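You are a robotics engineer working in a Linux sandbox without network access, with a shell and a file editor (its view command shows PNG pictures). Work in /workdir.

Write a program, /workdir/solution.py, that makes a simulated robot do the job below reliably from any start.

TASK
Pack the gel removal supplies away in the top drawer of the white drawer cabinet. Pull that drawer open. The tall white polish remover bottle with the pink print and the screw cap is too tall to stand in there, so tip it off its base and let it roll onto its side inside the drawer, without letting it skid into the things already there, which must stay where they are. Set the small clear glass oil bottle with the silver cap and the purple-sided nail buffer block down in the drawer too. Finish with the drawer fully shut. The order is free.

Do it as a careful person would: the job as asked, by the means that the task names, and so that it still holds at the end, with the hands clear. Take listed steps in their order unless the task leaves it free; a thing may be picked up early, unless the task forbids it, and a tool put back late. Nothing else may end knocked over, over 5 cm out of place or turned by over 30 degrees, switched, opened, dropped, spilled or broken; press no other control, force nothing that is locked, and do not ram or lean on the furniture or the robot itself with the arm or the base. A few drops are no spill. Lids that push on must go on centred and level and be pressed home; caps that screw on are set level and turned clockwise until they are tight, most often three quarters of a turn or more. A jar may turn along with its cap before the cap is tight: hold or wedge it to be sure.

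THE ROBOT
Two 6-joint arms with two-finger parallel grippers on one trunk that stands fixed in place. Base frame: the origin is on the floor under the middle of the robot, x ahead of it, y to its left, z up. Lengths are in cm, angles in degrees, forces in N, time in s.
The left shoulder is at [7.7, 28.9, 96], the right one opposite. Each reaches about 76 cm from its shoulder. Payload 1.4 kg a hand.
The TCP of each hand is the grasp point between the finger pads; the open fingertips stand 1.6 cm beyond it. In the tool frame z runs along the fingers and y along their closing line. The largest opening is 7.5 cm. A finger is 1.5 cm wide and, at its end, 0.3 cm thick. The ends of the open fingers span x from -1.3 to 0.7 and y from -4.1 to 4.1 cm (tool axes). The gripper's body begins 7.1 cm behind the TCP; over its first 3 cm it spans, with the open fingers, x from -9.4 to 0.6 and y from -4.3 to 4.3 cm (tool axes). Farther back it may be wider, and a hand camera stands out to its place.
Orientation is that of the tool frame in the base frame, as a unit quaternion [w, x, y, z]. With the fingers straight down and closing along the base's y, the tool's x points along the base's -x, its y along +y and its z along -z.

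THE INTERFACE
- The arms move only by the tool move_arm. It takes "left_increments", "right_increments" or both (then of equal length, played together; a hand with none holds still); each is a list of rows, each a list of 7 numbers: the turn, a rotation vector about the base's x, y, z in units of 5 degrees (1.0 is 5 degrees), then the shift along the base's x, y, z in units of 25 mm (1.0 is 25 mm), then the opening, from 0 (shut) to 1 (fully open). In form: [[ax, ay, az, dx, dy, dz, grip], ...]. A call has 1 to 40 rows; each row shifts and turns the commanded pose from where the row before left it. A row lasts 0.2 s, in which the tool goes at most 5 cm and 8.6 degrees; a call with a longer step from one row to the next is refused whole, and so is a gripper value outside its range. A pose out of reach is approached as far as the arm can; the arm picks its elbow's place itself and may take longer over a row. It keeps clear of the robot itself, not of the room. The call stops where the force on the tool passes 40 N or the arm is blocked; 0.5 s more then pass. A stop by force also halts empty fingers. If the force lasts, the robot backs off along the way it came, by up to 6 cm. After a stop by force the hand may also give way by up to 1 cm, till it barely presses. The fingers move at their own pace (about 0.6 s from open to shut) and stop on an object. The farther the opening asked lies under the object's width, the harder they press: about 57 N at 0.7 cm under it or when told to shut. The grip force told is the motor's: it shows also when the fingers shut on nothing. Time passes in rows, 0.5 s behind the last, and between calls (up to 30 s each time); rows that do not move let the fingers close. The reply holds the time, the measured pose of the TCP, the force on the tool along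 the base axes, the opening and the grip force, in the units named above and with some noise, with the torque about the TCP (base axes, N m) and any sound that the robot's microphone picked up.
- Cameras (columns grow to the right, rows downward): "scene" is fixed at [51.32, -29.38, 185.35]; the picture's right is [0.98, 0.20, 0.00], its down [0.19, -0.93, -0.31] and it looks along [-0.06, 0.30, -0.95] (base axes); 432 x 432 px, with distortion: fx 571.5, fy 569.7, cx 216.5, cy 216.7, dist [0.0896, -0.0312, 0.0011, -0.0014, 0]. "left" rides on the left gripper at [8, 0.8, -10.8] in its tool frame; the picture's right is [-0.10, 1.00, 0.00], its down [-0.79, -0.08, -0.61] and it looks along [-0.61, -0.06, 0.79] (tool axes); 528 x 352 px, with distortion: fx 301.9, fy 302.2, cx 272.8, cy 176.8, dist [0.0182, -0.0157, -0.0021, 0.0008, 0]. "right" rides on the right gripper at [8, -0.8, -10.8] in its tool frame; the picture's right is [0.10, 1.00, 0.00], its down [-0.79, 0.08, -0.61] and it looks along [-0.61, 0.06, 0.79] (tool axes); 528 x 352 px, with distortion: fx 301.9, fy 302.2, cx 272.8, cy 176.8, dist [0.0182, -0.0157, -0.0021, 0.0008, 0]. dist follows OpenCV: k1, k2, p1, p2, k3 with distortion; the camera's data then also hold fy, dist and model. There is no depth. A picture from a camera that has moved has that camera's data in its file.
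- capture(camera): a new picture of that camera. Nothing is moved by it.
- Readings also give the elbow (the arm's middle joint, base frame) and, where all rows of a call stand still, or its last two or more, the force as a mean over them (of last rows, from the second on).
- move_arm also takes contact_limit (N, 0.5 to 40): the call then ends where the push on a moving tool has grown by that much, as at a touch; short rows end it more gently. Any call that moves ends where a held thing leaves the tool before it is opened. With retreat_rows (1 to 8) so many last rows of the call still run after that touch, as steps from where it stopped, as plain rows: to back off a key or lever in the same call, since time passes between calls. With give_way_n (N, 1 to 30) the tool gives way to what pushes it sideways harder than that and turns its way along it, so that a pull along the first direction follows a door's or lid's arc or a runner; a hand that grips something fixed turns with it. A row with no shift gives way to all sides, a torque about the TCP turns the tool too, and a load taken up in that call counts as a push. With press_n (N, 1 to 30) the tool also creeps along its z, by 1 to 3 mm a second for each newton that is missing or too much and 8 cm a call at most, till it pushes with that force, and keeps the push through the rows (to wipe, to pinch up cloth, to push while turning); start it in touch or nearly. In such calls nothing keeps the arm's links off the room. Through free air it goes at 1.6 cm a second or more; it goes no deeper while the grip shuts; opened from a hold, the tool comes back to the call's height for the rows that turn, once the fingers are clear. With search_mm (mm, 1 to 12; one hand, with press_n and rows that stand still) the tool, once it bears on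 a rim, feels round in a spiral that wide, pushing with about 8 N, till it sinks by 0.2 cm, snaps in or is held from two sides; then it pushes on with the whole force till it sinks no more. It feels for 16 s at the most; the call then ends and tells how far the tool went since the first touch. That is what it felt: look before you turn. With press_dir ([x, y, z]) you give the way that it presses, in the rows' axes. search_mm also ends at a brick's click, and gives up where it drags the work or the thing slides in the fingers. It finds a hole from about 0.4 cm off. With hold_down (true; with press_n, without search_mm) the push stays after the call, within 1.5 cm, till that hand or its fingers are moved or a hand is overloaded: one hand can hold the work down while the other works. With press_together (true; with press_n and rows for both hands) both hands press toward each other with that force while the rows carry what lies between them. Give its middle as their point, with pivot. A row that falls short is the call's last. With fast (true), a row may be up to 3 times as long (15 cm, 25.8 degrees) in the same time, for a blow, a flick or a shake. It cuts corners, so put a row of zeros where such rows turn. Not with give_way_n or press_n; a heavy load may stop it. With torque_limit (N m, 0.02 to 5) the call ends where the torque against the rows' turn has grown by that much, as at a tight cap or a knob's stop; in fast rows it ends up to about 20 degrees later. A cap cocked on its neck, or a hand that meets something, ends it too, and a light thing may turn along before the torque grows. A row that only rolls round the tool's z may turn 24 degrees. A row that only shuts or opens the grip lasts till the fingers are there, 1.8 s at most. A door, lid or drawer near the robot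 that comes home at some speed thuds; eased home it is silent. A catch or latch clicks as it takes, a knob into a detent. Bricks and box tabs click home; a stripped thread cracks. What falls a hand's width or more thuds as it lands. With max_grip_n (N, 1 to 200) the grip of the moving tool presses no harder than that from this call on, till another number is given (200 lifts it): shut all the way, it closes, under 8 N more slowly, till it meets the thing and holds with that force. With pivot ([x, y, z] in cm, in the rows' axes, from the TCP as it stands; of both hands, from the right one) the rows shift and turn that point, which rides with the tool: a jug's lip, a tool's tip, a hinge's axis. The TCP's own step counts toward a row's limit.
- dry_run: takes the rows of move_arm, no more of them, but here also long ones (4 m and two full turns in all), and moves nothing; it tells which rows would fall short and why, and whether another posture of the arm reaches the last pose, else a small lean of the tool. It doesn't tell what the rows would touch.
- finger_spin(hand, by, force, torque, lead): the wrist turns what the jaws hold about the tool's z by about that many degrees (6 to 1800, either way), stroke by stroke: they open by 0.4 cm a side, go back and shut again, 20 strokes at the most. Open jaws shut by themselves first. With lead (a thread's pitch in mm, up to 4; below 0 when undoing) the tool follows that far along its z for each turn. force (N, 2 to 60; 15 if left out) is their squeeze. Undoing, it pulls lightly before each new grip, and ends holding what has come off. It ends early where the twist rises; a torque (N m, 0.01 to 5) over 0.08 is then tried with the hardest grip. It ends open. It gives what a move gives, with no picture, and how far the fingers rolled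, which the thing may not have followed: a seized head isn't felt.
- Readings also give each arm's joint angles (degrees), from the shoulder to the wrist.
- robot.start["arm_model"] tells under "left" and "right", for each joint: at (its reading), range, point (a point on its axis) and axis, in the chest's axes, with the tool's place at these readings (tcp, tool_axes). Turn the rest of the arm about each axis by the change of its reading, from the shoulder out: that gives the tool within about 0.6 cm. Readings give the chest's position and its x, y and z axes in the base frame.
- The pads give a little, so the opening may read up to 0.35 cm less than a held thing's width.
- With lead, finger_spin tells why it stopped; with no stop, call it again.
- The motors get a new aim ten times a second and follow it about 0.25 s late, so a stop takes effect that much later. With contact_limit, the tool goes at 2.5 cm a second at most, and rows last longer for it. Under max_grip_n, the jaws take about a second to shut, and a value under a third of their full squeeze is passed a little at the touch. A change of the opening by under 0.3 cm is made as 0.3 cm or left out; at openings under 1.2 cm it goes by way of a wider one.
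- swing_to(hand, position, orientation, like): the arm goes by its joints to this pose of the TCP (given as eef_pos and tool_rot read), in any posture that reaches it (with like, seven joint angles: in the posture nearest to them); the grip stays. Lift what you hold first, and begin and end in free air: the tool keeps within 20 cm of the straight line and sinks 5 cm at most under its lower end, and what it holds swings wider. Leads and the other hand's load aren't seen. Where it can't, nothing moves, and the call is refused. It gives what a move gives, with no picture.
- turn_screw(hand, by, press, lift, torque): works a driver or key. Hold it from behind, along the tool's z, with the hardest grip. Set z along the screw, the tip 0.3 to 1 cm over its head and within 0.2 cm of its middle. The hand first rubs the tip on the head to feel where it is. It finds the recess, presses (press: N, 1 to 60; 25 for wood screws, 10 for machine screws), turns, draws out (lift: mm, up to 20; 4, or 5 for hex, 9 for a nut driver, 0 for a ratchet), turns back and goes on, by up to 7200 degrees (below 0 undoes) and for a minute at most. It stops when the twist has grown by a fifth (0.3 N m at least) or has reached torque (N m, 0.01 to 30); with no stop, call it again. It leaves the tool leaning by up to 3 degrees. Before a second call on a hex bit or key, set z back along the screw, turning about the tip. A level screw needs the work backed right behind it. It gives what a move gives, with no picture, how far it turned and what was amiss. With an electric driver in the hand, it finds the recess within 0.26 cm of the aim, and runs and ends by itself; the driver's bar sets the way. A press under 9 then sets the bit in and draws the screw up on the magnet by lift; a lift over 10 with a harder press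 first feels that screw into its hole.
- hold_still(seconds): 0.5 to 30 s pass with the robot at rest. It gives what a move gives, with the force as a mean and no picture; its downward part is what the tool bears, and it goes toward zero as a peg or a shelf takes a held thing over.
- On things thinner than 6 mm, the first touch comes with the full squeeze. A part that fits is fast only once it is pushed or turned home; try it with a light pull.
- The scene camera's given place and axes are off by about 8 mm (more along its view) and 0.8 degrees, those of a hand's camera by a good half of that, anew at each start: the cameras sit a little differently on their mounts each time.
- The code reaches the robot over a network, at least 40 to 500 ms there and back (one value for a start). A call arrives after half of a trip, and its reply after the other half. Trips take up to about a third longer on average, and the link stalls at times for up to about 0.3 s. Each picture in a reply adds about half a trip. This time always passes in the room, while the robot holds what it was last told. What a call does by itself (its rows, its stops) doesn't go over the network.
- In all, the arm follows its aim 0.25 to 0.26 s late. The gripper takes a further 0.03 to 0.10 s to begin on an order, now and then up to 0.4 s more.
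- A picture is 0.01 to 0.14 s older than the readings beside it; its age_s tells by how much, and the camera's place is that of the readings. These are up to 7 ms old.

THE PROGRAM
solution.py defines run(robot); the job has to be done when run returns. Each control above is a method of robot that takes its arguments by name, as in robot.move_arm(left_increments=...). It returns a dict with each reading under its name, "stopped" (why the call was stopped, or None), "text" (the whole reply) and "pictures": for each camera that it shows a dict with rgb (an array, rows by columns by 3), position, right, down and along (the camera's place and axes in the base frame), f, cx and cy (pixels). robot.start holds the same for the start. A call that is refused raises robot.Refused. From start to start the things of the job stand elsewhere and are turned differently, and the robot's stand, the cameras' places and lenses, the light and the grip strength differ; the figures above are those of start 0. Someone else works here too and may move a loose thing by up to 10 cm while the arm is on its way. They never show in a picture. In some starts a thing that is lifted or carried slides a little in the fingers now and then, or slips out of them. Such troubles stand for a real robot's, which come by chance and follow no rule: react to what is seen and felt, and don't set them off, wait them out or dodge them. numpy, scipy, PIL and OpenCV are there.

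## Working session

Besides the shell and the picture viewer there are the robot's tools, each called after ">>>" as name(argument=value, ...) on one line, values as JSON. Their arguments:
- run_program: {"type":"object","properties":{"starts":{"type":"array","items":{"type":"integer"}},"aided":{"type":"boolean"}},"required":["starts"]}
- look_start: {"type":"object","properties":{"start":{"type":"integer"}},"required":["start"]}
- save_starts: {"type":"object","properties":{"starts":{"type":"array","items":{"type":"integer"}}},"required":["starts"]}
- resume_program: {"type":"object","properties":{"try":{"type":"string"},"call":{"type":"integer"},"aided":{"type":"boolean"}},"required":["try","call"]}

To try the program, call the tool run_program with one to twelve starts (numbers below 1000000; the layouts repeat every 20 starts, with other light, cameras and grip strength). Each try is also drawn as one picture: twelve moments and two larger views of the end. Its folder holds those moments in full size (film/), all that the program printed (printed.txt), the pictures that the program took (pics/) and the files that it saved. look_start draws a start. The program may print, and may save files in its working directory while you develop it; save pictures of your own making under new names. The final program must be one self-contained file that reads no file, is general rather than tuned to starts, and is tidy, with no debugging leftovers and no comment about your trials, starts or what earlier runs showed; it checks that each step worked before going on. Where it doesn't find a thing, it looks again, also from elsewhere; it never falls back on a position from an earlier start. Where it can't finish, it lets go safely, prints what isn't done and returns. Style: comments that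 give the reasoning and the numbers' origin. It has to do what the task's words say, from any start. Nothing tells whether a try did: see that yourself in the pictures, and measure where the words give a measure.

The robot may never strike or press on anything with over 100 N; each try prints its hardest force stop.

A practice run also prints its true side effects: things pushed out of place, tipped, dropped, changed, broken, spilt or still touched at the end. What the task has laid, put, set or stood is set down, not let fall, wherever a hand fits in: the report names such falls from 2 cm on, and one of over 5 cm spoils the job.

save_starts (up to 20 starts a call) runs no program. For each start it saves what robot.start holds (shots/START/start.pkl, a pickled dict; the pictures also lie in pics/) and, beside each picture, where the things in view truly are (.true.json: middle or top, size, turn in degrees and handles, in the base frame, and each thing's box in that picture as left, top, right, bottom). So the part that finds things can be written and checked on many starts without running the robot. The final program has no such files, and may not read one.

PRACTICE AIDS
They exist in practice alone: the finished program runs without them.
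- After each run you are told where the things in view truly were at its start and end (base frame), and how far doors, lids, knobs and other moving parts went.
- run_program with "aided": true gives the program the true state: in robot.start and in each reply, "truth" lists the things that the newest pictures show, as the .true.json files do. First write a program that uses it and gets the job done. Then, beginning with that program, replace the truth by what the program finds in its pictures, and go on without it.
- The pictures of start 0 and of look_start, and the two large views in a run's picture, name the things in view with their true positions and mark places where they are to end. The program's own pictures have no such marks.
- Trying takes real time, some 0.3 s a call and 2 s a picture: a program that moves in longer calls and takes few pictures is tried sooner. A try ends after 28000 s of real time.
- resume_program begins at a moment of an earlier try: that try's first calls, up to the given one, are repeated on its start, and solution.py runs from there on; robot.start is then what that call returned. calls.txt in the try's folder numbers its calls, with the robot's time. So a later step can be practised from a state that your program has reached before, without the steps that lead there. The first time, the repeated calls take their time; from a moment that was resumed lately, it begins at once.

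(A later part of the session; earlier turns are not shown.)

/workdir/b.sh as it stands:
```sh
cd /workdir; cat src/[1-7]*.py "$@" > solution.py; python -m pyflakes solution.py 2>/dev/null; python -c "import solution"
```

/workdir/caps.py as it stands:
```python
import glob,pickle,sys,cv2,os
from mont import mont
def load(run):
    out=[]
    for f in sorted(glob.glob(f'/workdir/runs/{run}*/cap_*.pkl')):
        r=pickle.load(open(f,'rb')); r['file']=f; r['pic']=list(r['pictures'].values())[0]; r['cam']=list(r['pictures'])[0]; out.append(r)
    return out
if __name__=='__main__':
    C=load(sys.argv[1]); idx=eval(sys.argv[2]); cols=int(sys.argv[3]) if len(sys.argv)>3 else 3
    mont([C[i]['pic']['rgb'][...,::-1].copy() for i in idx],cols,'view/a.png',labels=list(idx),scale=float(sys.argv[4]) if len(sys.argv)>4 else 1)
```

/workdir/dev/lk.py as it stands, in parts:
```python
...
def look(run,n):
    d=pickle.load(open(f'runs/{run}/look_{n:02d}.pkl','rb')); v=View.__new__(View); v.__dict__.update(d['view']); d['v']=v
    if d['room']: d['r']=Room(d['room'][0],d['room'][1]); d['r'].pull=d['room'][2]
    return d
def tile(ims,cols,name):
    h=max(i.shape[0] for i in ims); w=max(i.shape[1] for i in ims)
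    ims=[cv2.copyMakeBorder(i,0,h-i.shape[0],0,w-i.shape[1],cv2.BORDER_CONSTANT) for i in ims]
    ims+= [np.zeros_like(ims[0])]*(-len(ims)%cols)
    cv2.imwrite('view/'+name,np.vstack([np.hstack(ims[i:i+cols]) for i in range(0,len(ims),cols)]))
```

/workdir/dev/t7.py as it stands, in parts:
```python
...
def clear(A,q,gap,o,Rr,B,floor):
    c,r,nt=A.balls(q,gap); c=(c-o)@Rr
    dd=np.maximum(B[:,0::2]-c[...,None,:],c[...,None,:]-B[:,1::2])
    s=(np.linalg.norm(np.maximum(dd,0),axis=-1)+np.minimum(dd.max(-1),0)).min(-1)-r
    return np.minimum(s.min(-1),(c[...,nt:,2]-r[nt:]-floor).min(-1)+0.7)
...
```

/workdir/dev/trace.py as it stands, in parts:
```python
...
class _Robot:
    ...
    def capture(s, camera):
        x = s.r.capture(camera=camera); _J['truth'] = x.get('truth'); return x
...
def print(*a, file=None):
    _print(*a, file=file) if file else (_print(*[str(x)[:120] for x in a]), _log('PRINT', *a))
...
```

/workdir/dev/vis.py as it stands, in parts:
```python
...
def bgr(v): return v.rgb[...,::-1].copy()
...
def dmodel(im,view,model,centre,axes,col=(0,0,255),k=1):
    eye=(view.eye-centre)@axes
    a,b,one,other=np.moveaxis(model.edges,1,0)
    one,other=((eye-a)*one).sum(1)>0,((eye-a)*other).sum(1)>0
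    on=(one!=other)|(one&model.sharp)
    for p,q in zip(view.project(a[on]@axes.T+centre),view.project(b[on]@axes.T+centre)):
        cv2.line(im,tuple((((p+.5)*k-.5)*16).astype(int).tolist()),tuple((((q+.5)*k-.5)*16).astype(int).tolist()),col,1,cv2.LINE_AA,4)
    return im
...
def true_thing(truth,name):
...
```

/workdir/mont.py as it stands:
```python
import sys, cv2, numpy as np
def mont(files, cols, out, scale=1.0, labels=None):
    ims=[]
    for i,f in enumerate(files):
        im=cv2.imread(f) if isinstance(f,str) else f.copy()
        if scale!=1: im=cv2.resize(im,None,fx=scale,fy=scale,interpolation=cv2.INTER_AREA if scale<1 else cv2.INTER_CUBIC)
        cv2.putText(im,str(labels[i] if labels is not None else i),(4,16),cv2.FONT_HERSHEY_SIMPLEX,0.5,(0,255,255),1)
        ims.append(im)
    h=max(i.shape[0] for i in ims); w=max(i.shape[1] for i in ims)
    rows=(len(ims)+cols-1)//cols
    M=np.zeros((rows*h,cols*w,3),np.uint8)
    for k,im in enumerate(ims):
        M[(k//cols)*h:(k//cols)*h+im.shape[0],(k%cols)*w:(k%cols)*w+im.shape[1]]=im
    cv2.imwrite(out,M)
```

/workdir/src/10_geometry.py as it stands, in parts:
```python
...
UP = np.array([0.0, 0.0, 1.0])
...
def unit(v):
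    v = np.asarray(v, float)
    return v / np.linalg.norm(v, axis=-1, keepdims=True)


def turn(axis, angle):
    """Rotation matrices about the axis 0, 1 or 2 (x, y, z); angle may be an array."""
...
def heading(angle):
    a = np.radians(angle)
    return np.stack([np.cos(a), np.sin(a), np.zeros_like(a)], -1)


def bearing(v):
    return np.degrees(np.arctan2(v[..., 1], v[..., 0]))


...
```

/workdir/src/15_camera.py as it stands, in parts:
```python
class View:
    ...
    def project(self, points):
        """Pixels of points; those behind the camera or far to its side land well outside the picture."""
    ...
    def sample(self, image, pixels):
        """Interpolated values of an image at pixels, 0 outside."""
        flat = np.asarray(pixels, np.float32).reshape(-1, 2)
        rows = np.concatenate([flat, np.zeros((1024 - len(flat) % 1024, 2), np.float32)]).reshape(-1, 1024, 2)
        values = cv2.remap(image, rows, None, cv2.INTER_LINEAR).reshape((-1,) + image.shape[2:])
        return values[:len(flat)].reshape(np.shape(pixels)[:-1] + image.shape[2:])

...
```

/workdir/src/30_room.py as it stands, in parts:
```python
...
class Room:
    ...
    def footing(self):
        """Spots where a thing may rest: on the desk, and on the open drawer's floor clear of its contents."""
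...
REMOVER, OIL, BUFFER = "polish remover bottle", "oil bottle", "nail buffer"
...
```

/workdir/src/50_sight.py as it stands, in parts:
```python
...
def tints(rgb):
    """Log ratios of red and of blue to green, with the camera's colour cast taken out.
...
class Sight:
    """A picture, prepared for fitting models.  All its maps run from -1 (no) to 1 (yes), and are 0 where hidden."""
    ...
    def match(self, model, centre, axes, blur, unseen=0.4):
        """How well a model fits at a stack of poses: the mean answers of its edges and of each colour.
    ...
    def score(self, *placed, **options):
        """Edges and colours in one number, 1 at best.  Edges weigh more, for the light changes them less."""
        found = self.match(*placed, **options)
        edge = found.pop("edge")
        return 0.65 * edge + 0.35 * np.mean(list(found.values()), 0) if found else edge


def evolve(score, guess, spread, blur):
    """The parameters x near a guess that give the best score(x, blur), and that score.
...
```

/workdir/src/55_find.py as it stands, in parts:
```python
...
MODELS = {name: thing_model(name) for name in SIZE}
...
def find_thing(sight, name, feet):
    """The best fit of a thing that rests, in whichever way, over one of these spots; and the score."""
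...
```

```bash
cd /workdir && cat dev/trace.py | head -90; cat dev/lk.py | head -30; grep -h "fingers .*(0, 20.0)" runs/0{2[5-9],3*}_*/log.txt | sed 's/.*-> \([0-9.]*\) .*/\1/' | sort -n | uniq -c | tr '\n' ';'; echo; grep -l "left the tool\|slipped" runs/0{2[5-9],3*}_*/log.txt | while read f; do echo $f; grep -B3 "left the tool" $f | grep "fingers\|SEND" | cut -c1-90; done
```

```text
# ---- development tracing (not part of the final program)
import pickle, time
np.set_printoptions(precision=2, suppress=True, linewidth=200)
_J = {}
def _log(*a):
    with open('log.txt', 'a') as f: print('%.0f' % _J['job'].hand.readings['time_s'] if _J else '', *a, file=f)
def _rr(p): return _J['job'].room.to_room(p)
def _wrap(cls, name, before=None, after=None):
    f = getattr(cls, name) if cls else globals()[name]
    def g(*a, **k):
        if before: before(*a, **k)
        t0 = time.process_time(); r = f(*a, **k)
        if after: after(r, time.process_time() - t0, *a, **k)
        return r
    if cls: setattr(cls, name, g)
    else: globals()[name] = g
def _looked(v, dt, h):
    _J['n'] = _J.get('n', -1) + 1; j = _J['job']
    pickle.dump(dict(view=vars(v), room=j.room and (j.room.origin, j.room.yaw, j.room.pull), hand=h.name, pose=h.pose(), step=_J.get('step'), truth=_J.get('truth')), open('look_%02d.pkl' % _J['n'], 'wb'))
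    _log('look', _J['n'], h.name, 'at', _rr(h.pose()[0]) if j.room else '', 'z', h.pose()[1][:, 2])
_wrap(Job, '__init__', after=lambda r, dt, s, robot: (_J.update(job=s), _log('mounts', [h.mount for h in s.hands])))
_wrap(Hand, 'look', after=_looked)
class _Robot:
    def __init__(s, r): s.r = r; s.start = r.start; s.Refused = r.Refused; s.move_arm = r.move_arm
    def capture(s, camera):
        x = s.r.capture(camera=camera); _J['truth'] = x.get('truth'); return x
_run = run
def run(robot): _run(_Robot(robot))
def _err(t):
    n = {REMOVER: 'polish remover bottle', OIL: 'cuticle oil bottle', BUFFER: 'nail buffer'}[t.name]
    x = next((x for x in _J.get('truth') or [] if x['name'] == n and (t.name != BUFFER or abs(x['size'][1] - 2.7) < .01)), None)
    return ('err', t.centre - x['centre'] - (x['tilt'] < 45) * UP * (SIZE[t.name][2] - x['size'][2]) / 2, 'tilt', x['tilt']) if x else ()
def _errh(s):
    x = next((x for x in _J.get('truth') or [] if x['name'] == 'top drawer'), None)
    return ('true handle', _rr(x['handles'][0]), x['now']) if x else ()
_wrap(Job, 'attempt', lambda s, about, step: (_J.update(step=about), _log('==', about)), lambda r, dt, s, about, step: _log('== done' if r else '== FAILED', about, 'cpu %.0f' % dt, 'pull %.1f' % s.room.pull if s.room else '', {n[:3]: (_rr(t.centre), t.lying) for n, t in s.room.things.items()} if s.room else ''))
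_wrap(Job, 'next_step', after=lambda r, dt, s: _log('planned in %.1f' % dt))
_wrap(Job, 'plan_for', after=lambda c, dt, s, name: _log('plan', name, 'cost %.1f' % c.cost, c.hand and (c.hand.name, c.R[:, 2], c.width, 'lean', c.places.lean, 'z', round(c.places.centre[0][2]))))
_wrap(Seen, '__init__', after=lambda r, dt, s, *a, **k: _log('  seen %.2f' % s.score, s.shift, to_rotvec(s.turn), 'pull %.1f' % s.pull, *_errh(s)))
_wrap(None, 'find_room', after=lambda r, dt, s: _log('  room %.2f' % r[1], r[0] and (r[0].origin, r[0].yaw)))
_wrap(None, 'find_thing', after=lambda r, dt, s, name, feet: r[0] and r[1] > SURE[name] - .12 and _log('  ', name[:3], '%.2f' % r[1], 'ok' if r[1] > SURE[name] else 'no', _rr(r[0].centre), 'h', r[0].height, 'yaw %.0f' % bearing(r[0].axes[:, 2 if r[0].lying else 0]), 'sight %.2f' % share_in_sight(s.view, r[0]), *_err(r[0])))
_wrap(None, 'find_contents', after=lambda r, dt, v, room: _log('  contents', [(_rr(b.centre)[:2], 2 * b.half[:2]) for b in r[0]]))
_wrap(Hand, 'fingers', after=lambda r, dt, h, *a: _log('fingers', h.name, a, '->', r, 'at', _rr(h.pose()[0]), 'slack', h.slack[:3]))
_wrap(Hand, 'touch_down', after=lambda r, dt, h, p, R: _log('touched', h.pose()[0] - p, 'F', h.read('contact_force')))
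_wrap(Hand, 'send', after=lambda r, dt, h, *a, **k: (r or 'heard' in h.readings['text']) and _log('  SEND', h.name, r, [l[:160] for l in h.readings['text'].split('\n') if not l.startswith(('left_', 'right_', 'chest', 'time_s', 'left joints', 'right joints'))], 'at', _rr(h.pose()[0])))
_wrap(Job, 'let_go', before=lambda s: _J.update(put=s.hand.held(), puth=s.hand.name))
def _puterr(v, dt, h):
    t = _J.pop('put', None)
    if t: _log('  PUT', t.name[:3], _J['puth'], 'meant', _rr(t.centre), 'in' if _J['job'].room.in_drawer(t.centre) else 'desk', *[x @ _J['job'].room.axes if isinstance(x, np.ndarray) else x for x in _err(t)])
_wrap(Hand, 'look', after=_puterr)
_print = print
def print(*a, file=None):
    _print(*a, file=file) if file else (_print(*[str(x)[:120] for x in a]), _log('PRINT', *a))
def _crept(r, dt, h, way, done): _log('crept', r, _J.pop('steps', None))
_wrap(Hand, 'creep', before=lambda *a: _J.update(steps=[]), after=_crept)
def _step(r, dt, h, *a, **k):
    if 'steps' in _J: _J['steps'].append('%.1f/%.0f/%s%s' % (_rr(h.pose()[0])[0], np.linalg.norm(h.read('contact_force')), next((x['now'] for x in h.readings.get('truth') or [] if x['name'] == 'top drawer'), '?'), '!' * ('click' in h.readings['text'])))
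_wrap(Hand, 'send', after=_step)
# helpers for look_NN.pkl files
import sys,time,glob,pickle,os; sys.path[:0]=['/workdir/dev','/workdir']
os.chdir('/workdir')
from vis import *
def look(run,n):
    d=pickle.load(open(f'runs/{run}/look_{n:02d}.pkl','rb')); v=View.__new__(View); v.__dict__.update(d['view']); d['v']=v
    if d['room']: d['r']=Room(d['room'][0],d['room'][1]); d['r'].pull=d['room'][2]
    return d
def tile(ims,cols,name):
    h=max(i.shape[0] for i in ims); w=max(i.shape[1] for i in ims)
    ims=[cv2.copyMakeBorder(i,0,h-i.shape[0],0,w-i.shape[1],cv2.BORDER_CONSTANT) for i in ims]
    ims+= [np.zeros_like(ims[0])]*(-len(ims)%cols)
    cv2.imwrite('view/'+name,np.vstack([np.hstack(ims[i:i+cols]) for i in range(0,len(ims),cols)]))
      1 4.13;      2 4.16;      2 4.19;      1 4.25;      1 4.26;      1 4.28;      1 4.29;      1 4.3;      4 4.31;      5 4.32;      4 4.33;      4 4.34;      5 4.35;      4 4.36;      6 4.37;      5 4.38;      7 4.39;      6 4.4;      2 4.41;      2 4.42;      2 4.43;      2 4.44;      1 4.45;      2 4.46;      3 4.47;      1 4.48;
runs/025_start34/log.txt
263 fingers left (0, 8.0) -> 2.31 at [-24.65  40.16  77.7 ] slack [-0.01  0.06  0.06]
266   SEND left stopped in row 6 (left hand): the held thing left the tool; the commanded 
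runs/030_start54/log.txt
224 fingers left (0, 8.0) -> 2.34 at [-23.64  40.3   77.49] slack [ 0.06 -0.05  0.01]
228   SEND left stopped in row 7 (left hand): the held thing left the tool; the commanded 
runs/035_start66/log.txt
218 fingers right (0, 8.0) -> 2.24 at [-23.98  28.19  78.42] slack [-0.05  0.19 -0.1 ]
221   SEND right stopped in row 6 (right hand): the held thing left the tool; the commande
runs/036_start78/log.txt
109 fingers left (0, 20.0) -> 4.19 at [-2.91 55.3  83.88] slack [0.05 0.02 0.12]
117   SEND left stopped in row 22 (left hand): the held thing left the tool; the commanded
runs/036_start83/log.txt
101 fingers left (0, 20.0) -> 4.4 at [-9.2  50.62 83.69] slack [ 0.12 -0.01  0.05]
104   SEND left stopped in row 7 (left hand): the held thing left the tool; the commanded 
104 PRINT polish remover bottle: it slipped out of the fingers
106   SEND left stopped in row 7 (left hand): the held thing left the tool; the commanded 
```

```bash
cd /workdir && sed -n 30,52p runs/036_start78/calls.txt | cut -c1-200; cat dev/e9.py; ls runs/036_start78/film runs/036_start78/pics | head -40; grep -H "fingers .*(0, 20.0) -> 4.[12]" runs/0{2[5-9],3*}_*/log.txt | cut -c1-120
```

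```text
30 81.1 s move_arm
31 81.4 s capture
32 86.1 s move_arm
33 86.3 s capture
34 91.0 s move_arm
35 94.2 s move_arm
36 94.4 s capture
37 98.3 s move_arm
38 98.6 s capture
39 102.7 s move_arm
40 104.0 s move_arm
41 106.1 s move_arm
42 109.0 s move_arm
43 111.3 s move_arm
44 117.0 s move_arm
45 119.1 s move_arm
46 121.3 s move_arm
47 124.2 s move_arm
48 124.4 s capture
49 128.7 s move_arm
50 128.8 s capture
51 134.2 s move_arm
52 134.4 s capture


def run(robot):
    import pickle
    np.set_printoptions(precision=1, suppress=True, linewidth=200)
    now = robot.start
    start = 29 if now['time_s'] < 150 else 28
    s0 = pickle.load(open(f'/workdir/shots/{start}/start.pkl', 'rb'))
    class R:
        Refused = robot.Refused; move_arm = staticmethod(robot.move_arm); capture = staticmethod(robot.capture)
    R.start = s0
    job = Job(R)
    job.hands[0].readings.update(now)
    room = Room(*{29: ((64.9, -8.3), -0.3), 28: ((64.5, -12.5), 0.1)}[start])
    room.pull = {29: 0, 28: 34.8}[start]
    job.room = job.hands[0].room = job.hands[1].room = room
    for hand in job.hands:
        hand.aim = hand.read_pose()
        if hand.read('finger_gap') < 4: hand.opening = 0
    for hand in job.hands:
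        print(hand.name, hand.read("joint angles"), hand.joints())
        job.hand = hand
        if hand.opening == 0: hand.withdraw(6.0); print(hand.readings['text'][-300:])
        print(job.attempt("parking", hand.park), hand.read("joint angles"))
runs/036_start78/film:
00_0s.png
01_34s.png
02_56s.png
03_86s.png
04_109s.png
05_141s.png
06_173s.png
07_219s.png
08_284s.png
09_366s.png
10_432s.png
11_511s.png

runs/036_start78/pics:
000_left.json
000_left.png
000_right.json
000_right.png
000_scene.json
000_scene.png
004_left.json
004_left.png
008_right.json
008_right.png
011_right.json
011_right.png
015_left.json
015_left.png
019_right.json
019_right.png
041_right.json
041_right.png
043_right.json
043_right.png
048_left.json
048_left.png
050_left.json
050_left.png
064_left.json
runs/025_start28/log.txt:89 fingers left (0, 20.0) -> 4.25 at [-9.5  29.64 83.74] slack [-0.06 -0.03 -0.11]
runs/030_start47/log.txt:93 fingers left (0, 20.0) -> 4.28 at [-9.14 32.04 83.95] slack [-0.06 -0.14 -0.17]
runs/032_start41/log.txt:100 fingers left (0, 20.0) -> 4.26 at [-0.71 50.49 83.39] slack [ 0.08 -0.12  0.02]
runs/032_start46/log.txt:104 fingers left (0, 20.0) -> 4.19 at [-9.81 26.98 83.73] slack [ 0.   -0.05  0.02]
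runs/032_start57/log.txt:110 fingers left (0, 20.0) -> 4.13 at [-16.22  47.64  83.86] slack [0.08 0.   0.04]
runs/035_start62/log.txt:100 fingers left (0, 20.0) -> 4.16 at [-12.61  27.28  83.83] slack [-0.02  0.04  0.01]
runs/035_start72/log.txt:122 fingers left (0, 20.0) -> 4.29 at [-17.81  40.24  83.5 ] slack [0.12 0.04 0.22]
runs/036_start77/log.txt:101 fingers left (0, 20.0) -> 4.16 at [-16.76  47.43  83.88] slack [-0.03 -0.03  0.01]
runs/036_start78/log.txt:109 fingers left (0, 20.0) -> 4.19 at [-2.91 55.3  83.88] slack [0.05 0.02 0.12]
```

```bash
cd /workdir && cat > dev/e10.py <<'EOF'


def run(robot):
    r = robot.start
    print(r['time_s'], r['left_eef_pos'], r['left_tool_rot'], r['left_finger_gap'], r['left_grasp_force'])
    x = robot.capture(camera='left')
    print([(t['name'], t['centre'], t['tilt']) for t in x['truth'] if 'polish' in t['name']])
    x = robot.capture(camera='scene')
    print([(t['name'], t['centre'], t['tilt']) for t in x['truth'] if 'polish' in t['name']])
    for i in range(3):
        r = robot.hold_still(seconds=2)
        print(r['time_s'], r['left_eef_pos'], r['left_finger_gap'], r['left_grasp_force'], r['stopped'])
    x = robot.capture(camera='left')
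    print([(t['name'], t['centre'], t['tilt']) for t in x['truth'] if 'polish' in t['name']])
EOF
sh b.sh dev/e10.py
```

```text
(no output)
```

>>> resume_program(try="036_start78", call=43, aided=true)

```text
start 78: the program ran to its end; ended at 120 s after 6 calls; force stops 0; side effects: remover is still touched; remover/cap is still touched; picture: runs/037_start78/film.png
truly, at the start (base frame, cm): top drawer middle [83.5, -18.0, 58.9], slid to 0.0 (shut 0.0, open 41.5); polish remover bottle middle [59.5, 38.7, 82.6], turned 180.0 degrees; cuticle oil bottle middle [48.0, 41.3, 78.6], turned -90.0 degrees; nail buffer middle [50.7, 29.2, 76.6], turned 106.0 degrees; oil brush cap middle [48.0, 41.3, 80.2], turned -90.0 degrees; lid middle [59.5, 38.7, 88.7], turned 180.0 degrees
truly, at the end (base frame, cm): top drawer middle [47.5, -18.0, 58.9], slid to 36.0 (shut 0.0, open 41.5); polish remover bottle middle [59.2, 38.7, 86.4], turned -179.0 degrees; top drawer inside top [56.1, -18.0, 56.6], turned -90.0 degrees; cuticle oil bottle middle [48.0, 41.3, 78.6], turned -90.0 degrees; nail buffer middle [50.7, 29.2, 76.6], turned 106.0 degrees; lid middle [59.4, 38.6, 92.5], turned -179.0 degrees; oil brush cap middle [48.0, 41.3, 80.2], turned -90.0 degrees; lint-free wipe middle [68.5, 34.8, 76.1], its own corners [[64.7, 37.4, 76.1], [66.2, 31.5, 76.1], [72.2, 32.1, 76.1], [70.8, 38.0, 76.1]], 100% lying open; lint-free wipe middle [66.9, 26.1, 76.1], its own corners [[64.2, 29.9, 76.1], [63.6, 23.9, 76.2], [69.5, 22.4, 76.1], [70.1, 28.4, 76.2]], 100% lying open; swatch tray middle [73.0, 50.5, 76.4], turned -90.0 degrees; swatch stick middle [73.2, 50.5, 76.5], turned 91.0 degrees; swatch stick middle [75.9, 50.3, 76.5], turned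 88.0 degrees; sanding bit middle [76.3, 22.5, 77.6], turned to 0.0 degrees (shut 0.0, open 360.0); swatch stick middle [78.6, 50.5, 76.5], turned 93.0 degrees; glass dish middle [84.0, 38.0, 77.5], turned -90.0 degrees; desk towel middle [69.9, 14.1, 76.3], its own corners [[64.6, 19.6, 76.1], [64.4, 19.1, 76.3], [64.6, 19.0, 76.5], [65.0, 19.4, 76.6]], 28% lying open
truly, parts that move: top drawer slides from 0 (shut) to 415 (open) mm: 0 at the start, 0 to 360 on the way, 360 at the end; second drawer slides from 0 (shut) to 415 (open) mm: 0 at the start, 0 to 0 on the way, 0 at the end; third drawer slides from 0 (shut) to 415 (open) mm: 0 at the start, 0 to 0 on the way, 0 at the end; sanding bit turns from 0 (shut) to 360 (open) degrees: 0 at the start, 0 to 0 on the way, 0 at the end; fourth drawer slides from 0 (shut) to 415 (open) mm: 0 at the start, 0 to 0 on the way, 0 at the end
111.3 [60.53, 37.35, 87.67] [0.267, 0.357, 0.888, -0.107] 4.19 15.7
[('polish remover bottle', [59.2, 38.7, 86.3], 2)]
[('polish remover bottle', [59.2, 38.7, 86.3], 2)]
114.6 [60.52, 37.39, 87.66] 4.19 16.3 None
117.2 [60.54, 37.39, 87.69] 4.19 15.5 None
119.9 [60.55, 37.4, 87.72] 4.19 16.0 None
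[('polish remover bottle', [59.2, 38.7, 86.4], 2)]
```

```bash
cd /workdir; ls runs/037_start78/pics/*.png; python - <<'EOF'
import cv2,glob,numpy as np
f=sorted(glob.glob('runs/037_start78/pics/*_left.png'))[-1]
g=sorted(glob.glob('runs/036_start78/pics/*_left.png'))
print(g[:8])
a=cv2.imread(f); b=cv2.imread('runs/036_start78/pics/050_left.png')
cv2.imwrite('view/a.png',np.hstack([b,a]))
EOF
```

```text
runs/037_start78/pics/059_left.png
runs/037_start78/pics/060_scene.png
runs/037_start78/pics/065_left.png
['runs/036_start78/pics/000_left.png', 'runs/036_start78/pics/004_left.png', 'runs/036_start78/pics/015_left.png', 'runs/036_start78/pics/048_left.png', 'runs/036_start78/pics/050_left.png', 'runs/036_start78/pics/064_left.png', 'runs/036_start78/pics/066_left.png', 'runs/036_start78/pics/069_left.png']
```

View /workdir/view/a.png

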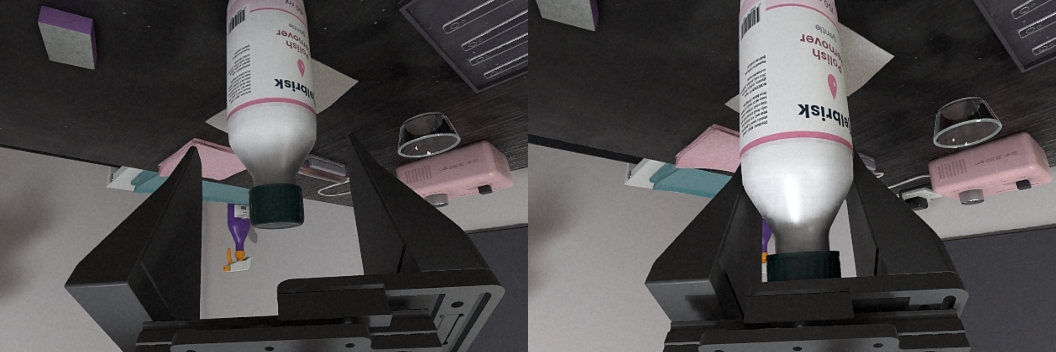

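```bash
cd /workdir && cat > dev/s1.py <<'EOF'
import glob,re,numpy as np,sys
np.set_printoptions(precision=2,suppress=True,linewidth=200)
def vec(s): return np.array(s.split(),float)
rows=[]
for f in sorted(glob.glob('runs/0[23]*_start*/log.txt')):
    if f<'runs/025': continue
    looks=[]
    for l in open(f):
        m=re.match(r'\d+ look (\d+) (\w+) at \[(.*?)\] z \[(.*?)\]',l)
        if m: cur=(int(m[1]),m[2],vec(m[3]),vec(m[4]))
        m=re.match(r'\d+ +pol ([\d.]+) ok \[(.*?)\] h ([\d.]+).*sight ([\d.]+) err \[(.*?)\]',l)
        if m: looks.append((cur,float(m[1]),vec(m[2]),float(m[3]),float(m[4]),vec(m[5])))
        m=re.match(r'\d+ fingers \w+ \(0, 20.0\) -> ([\d.]+)',l)
        if m and len(looks)>1:
            a,b=looks[-2:]; z=b[0][3]; h=z*[1,1,0]; t=np.degrees(np.arcsin(np.linalg.norm(h))); h=h/(np.linalg.norm(h)+1e-9)
            rows.append((float(m[1]),f[5:-8],b[0][0],t,b[3],a[1],b[1],a[4],b[4],a[5]@h,b[5]@h,a[5][2],b[5][2]))
for r in sorted(rows): print('%.2f %s look %d tilt %2.0f h %.0f sc %.2f %.2f sight %.2f %.2f  fwd %5.2f %5.2f  z %5.2f %5.2f'%r)
EOF
python dev/s1.py
```

```text
4.13 032_start57 look 7 tilt 35 h 14 sc 0.49 0.45 sight 0.93 1.00  fwd  0.57  2.14  z -0.14 -0.66
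4.16 035_start62 look 6 tilt 25 h 14 sc 0.58 0.50 sight 0.95 1.00  fwd  0.67  2.05  z -0.27 -1.23
4.16 036_start77 look 7 tilt 35 h 14 sc 0.60 0.53 sight 0.92 1.00  fwd -0.07  2.21  z -0.12 -0.58
4.19 032_start46 look 6 tilt 30 h 14 sc 0.61 0.54 sight 0.93 0.92  fwd  1.07  1.36  z -0.36 -0.80
4.19 036_start78 look 8 tilt 35 h 14 sc 0.53 0.51 sight 0.90 0.95  fwd  0.88  1.68  z -0.23 -0.52
4.25 025_start28 look 6 tilt 30 h 14 sc 0.61 0.53 sight 0.96 0.95  fwd  1.32  1.42  z -0.29 -0.59
4.26 032_start41 look 7 tilt 30 h 14 sc 0.56 0.54 sight 0.90 0.95  fwd  0.87  0.81  z -0.69 -0.43
4.28 030_start47 look 6 tilt 20 h 14 sc 0.63 0.63 sight 0.93 0.98  fwd  0.62  0.16  z  0.05  0.39
4.29 035_start72 look 10 tilt 40 h 14 sc 0.57 0.57 sight 0.81 0.90  fwd  0.36  0.92  z -0.62 -0.52
4.30 032_start50 look 7 tilt 31 h 14 sc 0.65 0.60 sight 0.98 0.96  fwd  0.12  0.17  z  0.57  0.51
4.31 030_start55 look 11 tilt 30 h 5 sc 0.55 0.48 sight 0.74 0.80  fwd -2.20 -2.16  z  0.31 -0.53
4.31 032_start58 look 7 tilt 40 h 14 sc 0.59 0.59 sight 0.81 0.88  fwd  0.37  0.27  z -0.09 -0.03
4.31 033_start58 look 7 tilt 35 h 14 sc 0.57 0.54 sight 0.87 0.89  fwd  0.76  0.60  z -0.29 -0.07
4.31 034_start29 look 11 tilt 25 h 14 sc 0.66 0.59 sight 1.00 1.00  fwd  0.25  0.43  z -0.23 -0.25
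4.32 025_start23 look 7 tilt 10 h 14 sc 0.68 0.69 sight 1.00 1.00  fwd  0.32  0.36  z -0.37 -0.23
4.32 025_start36 look 6 tilt 15 h 14 sc 0.76 0.71 sight 1.00 1.00  fwd  0.21  0.30  z -0.21 -0.20
4.32 034_start63 look 7 tilt 16 h 14 sc 0.69 0.64 sight 1.00 1.00  fwd  0.31  0.38  z -0.33 -0.29
4.32 035_start75 look 8 tilt 10 h 5 sc 0.53 0.50 sight 0.76 0.80  fwd  0.69  0.36  z -0.58 -0.06
4.32 035_start75 look 10 tilt 30 h 5 sc 0.56 0.51 sight 0.79 0.90  fwd -2.07 -2.08  z  0.24 -0.36
4.33 033_start29 look 11 tilt 25 h 14 sc 0.66 0.59 sight 0.99 1.00  fwd  0.19  0.40  z -0.17 -0.20
4.33 036_start91 look 8 tilt 20 h 14 sc 0.64 0.46 sight 0.95 0.98  fwd  0.32  0.39  z -0.32 -0.23
4.33 036_start91 look 10 tilt 25 h 14 sc 0.65 0.61 sight 1.00 1.00  fwd  0.37  0.40  z  0.06  0.19
4.33 036_start95 look 9 tilt 30 h 5 sc 0.58 0.52 sight 0.82 0.79  fwd -0.31 -0.20  z -1.22 -1.42
4.34 032_start52 look 7 tilt 35 h 14 sc 0.58 0.57 sight 0.89 0.98  fwd  0.36  1.07  z -0.62 -0.63
4.34 035_start61 look 6 tilt 30 h 14 sc 0.58 0.53 sight 0.96 0.96  fwd  0.84  0.72  z -0.53 -0.34
4.34 035_start65 look 6 tilt  1 h 14 sc 0.54 0.52 sight 1.00 1.00  fwd -0.49 -0.51  z -0.23 -0.25
4.34 035_start66 look 6 tilt 25 h 14 sc 0.66 0.56 sight 1.00 1.00  fwd  0.08  0.11  z -0.25 -0.17
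4.35 025_start22 look 6 tilt 20 h 14 sc 0.68 0.63 sight 0.98 1.00  fwd  0.43  0.49  z -0.05 -0.10
4.35 025_start34 look 6 tilt 15 h 14 sc 0.74 0.70 sight 1.00 1.00  fwd  0.53  0.45  z -0.21 -0.05
4.35 030_start56 look 6 tilt 15 h 14 sc 0.68 0.64 sight 1.00 1.00  fwd  0.27  0.34  z -0.32 -0.16
4.35 036_start80 look 6 tilt 30 h 14 sc 0.56 0.50 sight 0.95 1.00  fwd  0.08  0.80  z -0.14 -0.16
4.35 036_start95 look 7 tilt  5 h 5 sc 0.59 0.54 sight 0.80 0.79  fwd  0.48  0.75  z -0.50 -0.39
4.36 025_start32 look 7 tilt 35 h 14 sc 0.58 0.59 sight 0.91 0.99  fwd  0.20  1.18  z -0.49 -0.59
4.36 030_start54 look 6 tilt 20 h 14 sc 0.68 0.65 sight 0.91 1.00  fwd  0.58  0.34  z -0.13 -0.01
4.36 034_start36 look 6 tilt 15 h 14 sc 0.75 0.70 sight 1.00 1.00  fwd  0.11  0.19  z -0.21 -0.15
4.36 036_start85 look 6 tilt 15 h 14 sc 0.65 0.66 sight 0.96 1.00  fwd  0.45  0.43  z -0.18 -0.14
4.37 030_start55 look 9 tilt 10 h 5 sc 0.51 0.48 sight 0.70 0.78  fwd  0.45  0.60  z -0.77  0.01
4.37 032_start42 look 6 tilt 25 h 14 sc 0.65 0.65 sight 0.98 0.99  fwd  0.54  0.51  z -0.01  0.09
4.37 032_start51 look 13 tilt 30 h 14 sc 0.60 0.60 sight 0.96 0.91  fwd  1.19  0.58  z  0.39  0.32
4.37 033_start51 look 9 tilt 20 h 14 sc 0.53 0.53 sight 1.00 1.00  fwd  0.62  0.63  z -0.01  0.06
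4.37 034_start55 look 8 tilt 10 h 5 sc 0.49 0.49 sight 0.68 0.79  fwd  0.34  0.53  z -0.45  0.09
4.37 034_start55 look 10 tilt 30 h 5 sc 0.50 0.49 sight 0.78 0.73  fwd -2.33 -2.01  z -1.36  0.16
4.38 025_start30 look 7 tilt 30 h 14 sc 0.62 0.57 sight 0.90 0.93  fwd  0.35  0.16  z -0.03  0.13
4.38 034_start71 look 6 tilt 20 h 14 sc 0.67 0.55 sight 0.91 1.00  fwd  0.18  0.32  z -0.25 -0.20
4.38 035_start68 look 6 tilt 30 h 14 sc 0.62 0.57 sight 0.92 0.97  fwd  0.22  0.26  z -0.09  0.03
4.38 035_start71 look 6 tilt 20 h 14 sc 0.66 0.55 sight 0.91 1.00  fwd  0.31  0.22  z -0.32 -0.16
4.38 036_start79 look 6 tilt 30 h 14 sc 0.60 0.53 sight 0.93 0.96  fwd  1.05  0.87  z -0.37 -0.16
4.39 025_start33 look 6 tilt 15 h 14 sc 0.70 0.67 sight 1.00 1.00  fwd  0.34  0.23  z -0.12 -0.01
4.39 030_start29 look 12 tilt 25 h 14 sc 0.66 0.59 sight 1.00 1.00  fwd  0.30  0.52  z -0.15 -0.16
4.39 030_start45 look 6 tilt 15 h 14 sc 0.66 0.65 sight 1.00 1.00  fwd  0.32  0.43  z -0.14 -0.10
4.39 032_start29 look 11 tilt 25 h 14 sc 0.62 0.60 sight 0.99 1.00  fwd  0.38  0.51  z -0.10 -0.20
4.39 032_start48 look 6 tilt 30 h 14 sc 0.57 0.55 sight 0.91 0.95  fwd  0.59  0.27  z -0.33 -0.09
4.39 033_start40 look 6 tilt 30 h 14 sc 0.58 0.49 sight 0.91 1.00  fwd  0.05  0.57  z -0.40 -0.30
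4.39 034_start60 look 6 tilt 35 h 14 sc 0.57 0.56 sight 0.89 0.95  fwd -0.08  0.08  z -0.30 -0.08
4.40 030_start28 look 6 tilt 25 h 14 sc 0.65 0.59 sight 0.95 1.00  fwd  0.55  0.51  z -0.03  0.04
4.40 030_start53 look 6 tilt 20 h 14 sc 0.70 0.62 sight 0.95 0.99  fwd  0.11  0.14  z  0.06  0.11
4.40 032_start51 look 11 tilt 20 h 14 sc 0.60 0.56 sight 1.00 1.00  fwd  0.23  0.12  z -0.42 -0.23
4.40 036_start76 look 6 tilt 15 h 14 sc 0.72 0.68 sight 1.00 1.00  fwd  0.24  0.34  z -0.15 -0.11
4.40 036_start83 look 7 tilt 15 h 14 sc 0.69 0.67 sight 1.00 1.00  fwd  0.53  0.46  z -0.48 -0.39
4.40 036_start83 look 10 tilt 15 h 14 sc 0.69 0.66 sight 1.00 1.00  fwd  0.44  0.43  z -0.42 -0.41
4.41 033_start46 look 6 tilt 20 h 14 sc 0.61 0.59 sight 0.95 0.98  fwd  0.29  0.11  z -0.22 -0.13
4.41 035_start70 look 6 tilt 30 h 14 sc 0.62 0.59 sight 0.91 0.94  fwd -0.06  0.12  z  0.49  0.49
4.42 032_start44 look 6 tilt 25 h 14 sc 0.63 0.55 sight 0.97 1.00  fwd  0.67  0.85  z -0.57 -0.34
4.42 036_start73 look 6 tilt 20 h 14 sc 0.68 0.63 sight 0.95 1.00  fwd  0.33  0.21  z  0.05  0.12
4.43 036_start74 look 6 tilt 20 h 14 sc 0.71 0.68 sight 0.97 1.00  fwd  0.27  0.28  z  0.04  0.01
4.43 036_start96 look 7 tilt 15 h 14 sc 0.73 0.69 sight 1.00 1.00  fwd  0.31  0.30  z -0.18 -0.07
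4.44 033_start51 look 7 tilt 20 h 14 sc 0.69 0.55 sight 1.00 1.00  fwd  0.24  0.35  z -0.33 -0.17
4.44 035_start64 look 6 tilt 25 h 14 sc 0.65 0.56 sight 0.92 0.97  fwd  0.32  0.75  z -0.27 -0.30
4.45 035_start69 look 11 tilt 20 h 14 sc 0.65 0.56 sight 0.91 0.96  fwd  0.48  0.52  z -0.31 -0.25
4.46 032_start40 look 6 tilt 40 h 14 sc 0.49 0.58 sight 0.88 0.91  fwd  0.40  0.20  z -0.50 -0.18
4.46 035_start67 look 6 tilt 15 h 14 sc 0.68 0.67 sight 0.99 1.00  fwd  0.47  0.41  z  0.21  0.27
4.47 030_start43 look 6 tilt 15 h 14 sc 0.69 0.59 sight 1.00 1.00  fwd  0.33  0.38  z -0.31 -0.24
4.47 034_start71 look 8 tilt 21 h 14 sc 0.65 0.64 sight 1.00 1.00  fwd  0.54  0.49  z  0.04  0.14
4.47 035_start71 look 8 tilt 20 h 14 sc 0.63 0.65 sight 0.98 1.00  fwd  0.43  0.36  z  0.06  0.15
4.48 030_start49 look 11 tilt 20 h 14 sc 0.68 0.56 sight 0.99 1.00  fwd  0.04  0.34  z -0.27 -0.37
```

```bash
cd /workdir && sh b.sh dev/trace.py && cat dev/vis.py | head -60
```

```text
import sys,time,glob,pickle,os; sys.path[:0]=['dev','.']
exec(''.join(open(f).read() for f in sorted(glob.glob('src/[1-6]*.py'))))
from caps import load
from mont import mont
np.set_printoptions(precision=2,suppress=True,linewidth=200)
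RUNS=sorted(os.path.basename(d) for d in glob.glob('runs/0*') if os.path.exists(d+'/cap_01_scene_parked.pkl'))
def L(run):
    C=[]
    for f in sorted(glob.glob(f'runs/{run}/cap_*.pkl')):
        r=pickle.load(open(f,'rb')); r['pic']=list(r['pictures'].values())[0]; r['cam']=list(r['pictures'])[0]; r['run']=run; C.append(r)
    return C
def pose(c):
    w,x,y,z=c[c['cam']+'_tool_rot']; return np.array(c[c['cam']+'_eef_pos']),Rotation.from_quat([x,y,z,w]).as_matrix()
def hview(c,mask=True):
    v=View(c['pic']); p,R=pose(c)
    if mask:
        for b in finger_bodies(c[c['cam']+'_finger_gap']): v.hide(p+b@R.T,10)
    return v
def draw(im,view,lines,col=(0,0,255)):
    for a,b in np.reshape(lines,(-1,2,3)):
        cv2.polylines(im,[(view.project(np.linspace(a,b,12))*16).astype(np.int32)],False,col,1,cv2.LINE_AA,4)
    return im
def bgr(v): return v.rgb[...,::-1].copy()
def tr(c,name): return next((t for t in c['truth'] if t['name']==name),None)
def dmodel(im,view,model,centre,axes,col=(0,0,255),k=1):
    eye=(view.eye-centre)@axes
    a,b,one,other=np.moveaxis(model.edges,1,0)
    one,other=((eye-a)*one).sum(1)>0,((eye-a)*other).sum(1)>0
    on=(one!=other)|(one&model.sharp)
    for p,q in zip(view.project(a[on]@axes.T+centre),view.project(b[on]@axes.T+centre)):
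        cv2.line(im,tuple((((p+.5)*k-.5)*16).astype(int).tolist()),tuple((((q+.5)*k-.5)*16).astype(int).tolist()),col,1,cv2.LINE_AA,4)
    return im
TN={REMOVER:'polish remover bottle',OIL:'cuticle oil bottle',BUFFER:'nail buffer'}
def true_thing(truth,name):
    g=lambda n:next((t for t in truth if t['name']==n and (n!='nail buffer' or abs(t['size'][1]-2.7)<.01)),None)
    t=g(TN[name])
    if t is None: return None
    c=np.array(t['centre'])
    if t['tilt']>45:
        lid=g('lid' if name==REMOVER else 'oil brush cap')
        a=bearing(np.array(lid['centre'])-c) if lid and name!=BUFFER else t['yaw']+90
        return Thing(name,c,turn(2,a)@turn(1,90))
    return Thing(name,[c[0],c[1],t['foot_top_z'][0]+SIZE[name][2]/2],turn(2,t['yaw']))
def crop(view,thing,k=3,half=60,draw=True):
    im=cv2.resize(bgr(view),None,fx=k,fy=k,interpolation=cv2.INTER_CUBIC)
    if draw: dmodel(im,view,MODELS[thing.name],thing.centre,thing.axes,k=k)
    x,y=np.clip((view.project(thing.centre)*k),0,[im.shape[1]-1,im.shape[0]-1]).astype(int); h=int(half*k)
    return cv2.copyMakeBorder(im,h,h,h,h,cv2.BORDER_CONSTANT)[y:y+2*h,x:x+2*h].copy()
```

```bash
cd /workdir && cat > dev/s2.py <<'EOF'
from lk import *
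ims=[]
for run,n in [('032_start57',7),('035_start62',6),('036_start77',7),('036_start78',8),('035_start68',6),('036_start76',6)]:
    d=look(run,n); v=d['v']; t=true_thing(d['truth'],REMOVER); feet=d['r'].footing(); feet=feet[np.linalg.norm((feet-t.centre)[:,:2],axis=1)<15]
    f,s=find_thing(Sight(v),REMOVER,feet); print(run,s,f.centre-t.centre)
    im=cv2.resize(bgr(v),None,fx=2,fy=2,interpolation=cv2.INTER_CUBIC)
    dmodel(im,v,MODELS[REMOVER],f.centre,f.axes,(0,0,255),2); dmodel(im,v,MODELS[REMOVER],t.centre,t.axes,(0,255,0),2)
    x=int(v.project(f.centre)[0]*2); ims.append(im[:560,x-200:x+200])
tile(ims,3,'a.png')
EOF
python dev/s2.py
```

```text
032_start57 0.4494224184952207 [ 0.88  1.98 -0.71]
035_start62 0.5040244415688676 [-0.36 -2.04 -1.28]
036_start77 0.531664137218339 [ 0.93  2.04 -0.63]
036_start78 0.5089208319052387 [ 0.96 -1.41 -0.57]
035_start68 0.5689840561280338 [ 0.1  -0.24 -0.02]
036_start76 0.6811636686785996 [ 0.03 -0.34 -0.16]
```

View /workdir/view/a.png

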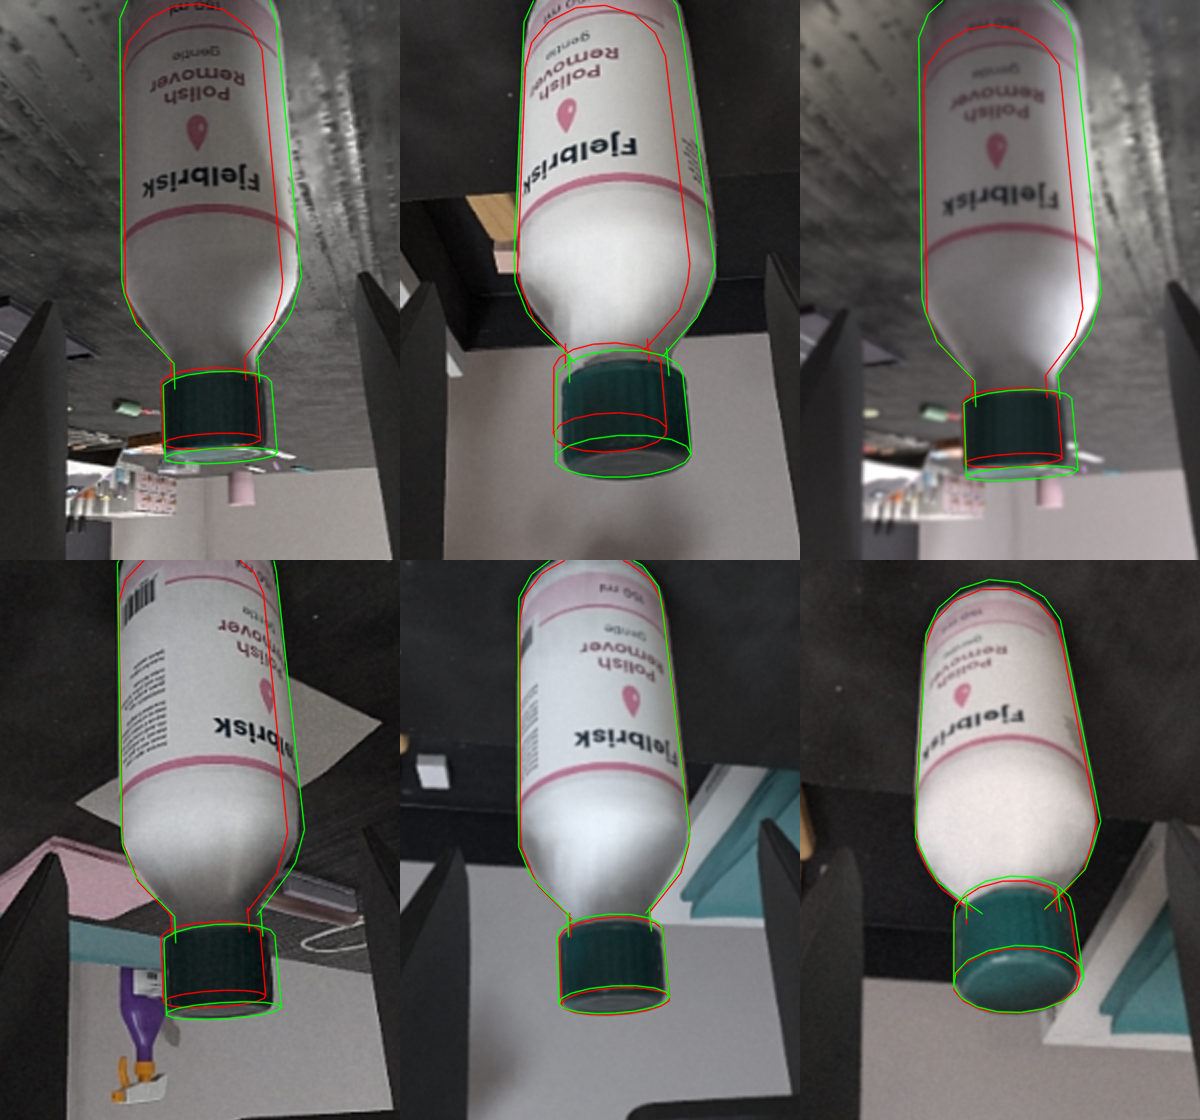

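```bash
cd /workdir && cat > dev/s3.py <<'EOF'
from lk import *
M=MODELS[REMOVER]
for run,n in [('032_start57',7),('035_start62',6),('036_start77',7),('036_start78',8),('032_start46',6),('025_start28',6),('032_start52',7),('025_start32',7),('035_start68',6),('036_start76',6)]:
    d=look(run,n); v=d['v']; t=true_thing(d['truth'],REMOVER); feet=d['r'].footing(); feet=feet[np.linalg.norm((feet-t.centre)[:,:2],axis=1)<15]
    S=Sight(v); f,s=find_thing(S,REMOVER,feet); los=unit(t.centre-v.eye)
    out='%s fit %.2f d %.2f |'%(run,s,(f.centre-t.centre)@los)
    for unseen in (0.4,0.1):
        sc=lambda x,blur: S.score(M,x[:,:3],turn(0,x[:,3])@turn(1,x[:,4])@turn(2,x[:,5]),blur,unseen=unseen)
        for c in (t.centre,f.centre):
            x,val=evolve(sc,np.r_[c,0,0,0],np.array((.2,.2,.2,1,1,10)),2.5)
            out+=' u%.1f %.2f d %.2f'%(unseen,val,(x[:3]-t.centre)@los)
    print(out)
EOF
python dev/s3.py
```

```text
032_start57 fit 0.45 d 2.22 | u0.4 0.44 d 0.12 u0.4 0.46 d 2.21 u0.1 0.46 d 0.12 u0.1 0.46 d 2.18
035_start62 fit 0.50 d 2.39 | u0.4 0.53 d -0.02 u0.4 0.53 d 2.45 u0.1 0.55 d -0.05 u0.1 0.53 d 2.47
036_start77 fit 0.53 d 2.25 | u0.4 0.53 d 0.17 u0.4 0.53 d 2.25 u0.1 0.55 d 0.13 u0.1 0.53 d 2.25
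036_start78 fit 0.51 d 1.74 | u0.4 0.50 d 0.22 u0.4 0.51 d 1.69 u0.1 0.53 d 0.20 u0.1 0.52 d 1.72
032_start46 fit 0.54 d 1.62 | u0.4 0.55 d 0.07 u0.4 0.54 d 1.61 u0.1 0.58 d 0.08 u0.1 0.57 d 1.45
025_start28 fit 0.53 d 1.53 | u0.4 0.55 d 0.11 u0.4 0.54 d 1.55 u0.1 0.57 d 0.13 u0.1 0.55 d 1.35
032_start52 fit 0.57 d 1.23 | u0.4 0.54 d 0.48 u0.4 0.58 d 1.23 u0.1 0.56 d 0.45 u0.1 0.59 d 1.22
025_start32 fit 0.59 d 1.31 | u0.4 0.57 d 0.42 u0.4 0.59 d 1.32 u0.1 0.59 d 0.42 u0.1 0.59 d 1.23
035_start68 fit 0.57 d 0.22 | u0.4 0.58 d 0.12 u0.4 0.58 d 0.14 u0.1 0.59 d 0.12 u0.1 0.59 d 0.15
036_start76 fit 0.68 d 0.34 | u0.4 0.67 d 0.28 u0.4 0.68 d 0.36 u0.1 0.67 d 0.28 u0.1 0.68 d 0.36
```

```bash
cd /workdir && cat > dev/s4.py <<'EOF'
from lk import *
import re
M=MODELS[REMOVER]
def cases():
    out=[]
    for f in sorted(glob.glob('runs/0[23]*_start*/log.txt')):
        if f<'runs/025': continue
        looks=[]
        for l in open(f):
            m=re.match(r'\d+ look (\d+)',l)
            if m: cur=int(m[1])
            m=re.match(r'\d+ +pol ([\d.]+) ok \[(.*?)\] h ([\d.]+).*err',l)
            if m: looks.append((f[5:-8],cur,float(m[3])))
            if re.match(r'\d+ fingers \w+ \((0, 20.0|1.7,)\)',l): out+=looks[-2:] if '20.0' in l else looks[-1:]
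    return out
if __name__=='__main__':
    C=[c for c in cases() if c[2]>10]; print(len(C))
    sil=[];un=[]
    for run,n,_ in C[::3]:
        d=look(run,n); v=d['v']; t=true_thing(d['truth'],REMOVER); S=Sight(v)
        sc=lambda x,blur: S.score(M,x[:,:3],turn(0,x[:,3])@turn(1,x[:,4])@turn(2,x[:,5]),blur,unseen=.1)
        x,val=evolve(sc,np.r_[t.centre,0,0,0],np.array((.2,.2,.2,1,1,10)),2.5)
        if val<.58: continue
        A=turn(0,x[3])@turn(1,x[4]); c=x[:3]; e=(v.eye-c)@A; w=bearing(e)
        z=np.arange(-.5,14.1,.02); a=np.arange(-50,51,2.)
        P=(2.4*heading(w+a))[None]+(z-6.8)[:,None,None]*UP
        px=v.project(P@A.T+c); im=v.sample(v.rgb.astype(np.float32),px); r,b=tints(v.rgb); un.append((v.sample(r.astype(np.float32),px),v.sample(v.clear.astype(np.float32),px),im))
    red=sum(u[0].sum(1) for u in un)/sum(u[1].sum(1) for u in un).clip(1)
    print(len(un)); print(np.c_[z,red][25:450:5].round(2).tolist())
    cv2.imwrite('view/a.png',np.hstack([u[2][::-1,:,::-1] for u in un[:22]])[230:].clip(0,255).astype(np.uint8))
EOF
python dev/s4.py
```

```text
198
44
[[0.0, -0.01], [0.1, -0.02], [0.2, -0.02], [0.3, -0.02], [0.4, -0.02], [0.5, -0.02], [0.6, -0.02], [0.7, -0.02], [0.8, -0.02], [0.9, -0.02], [1.0, -0.01], [1.1, -0.0], [1.2, 0.01], [1.3, 0.03], [1.4, 0.05], [1.5, 0.07], [1.6, 0.08], [1.7, 0.08], [1.8, 0.08], [1.9, 0.07], [2.0, 0.06], [2.1, 0.05], [2.2, 0.05], [2.3, 0.05], [2.4, 0.04], [2.5, 0.04], [2.6, 0.04], [2.7, 0.03], [2.8, 0.01], [2.9, -0.0], [3.0, -0.01], [3.1, -0.02], [3.2, -0.02], [3.3, -0.02], [3.4, -0.02], [3.5, -0.02], [3.6, -0.02], [3.7, -0.02], [3.8, -0.02], [3.9, -0.01], [4.0, -0.01], [4.1, -0.0], [4.2, -0.0], [4.3, -0.0], [4.4, -0.01], [4.5, -0.01], [4.6, -0.01], [4.7, -0.01], [4.8, -0.01], [4.9, -0.01], [5.0, -0.02], [5.1, -0.02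], [5.2, -0.02], [5.3, -0.02], [5.4, -0.01], [5.5, -0.01], [5.6, -0.0], [5.7, 0.0], [5.8, 0.0], [5.9, 0.0], [6.0, -0.0], [6.1, -0.0], [6.2, -0.01], [6.3, -0.01], [6.4, -0.01], [6.5, -0.02], [6.6, -0.02], [6.7, -0.02], [6.8, -0.02], [6.9, -0.02], [7.0, -0.02], [7.1, -0.02], [7.2, -0.02], [7.3, -0.02], [7.4, -0.02], [7.5, -0.01], [7.6, -0.0], [7.7, 0.02], [7.8, 0.06], [7.9, 0.13], [8.0, 0.17], [8.1, 0.13], [8.2, 0.06], [8.3, 0.02], [8.4, -0.0]]
```

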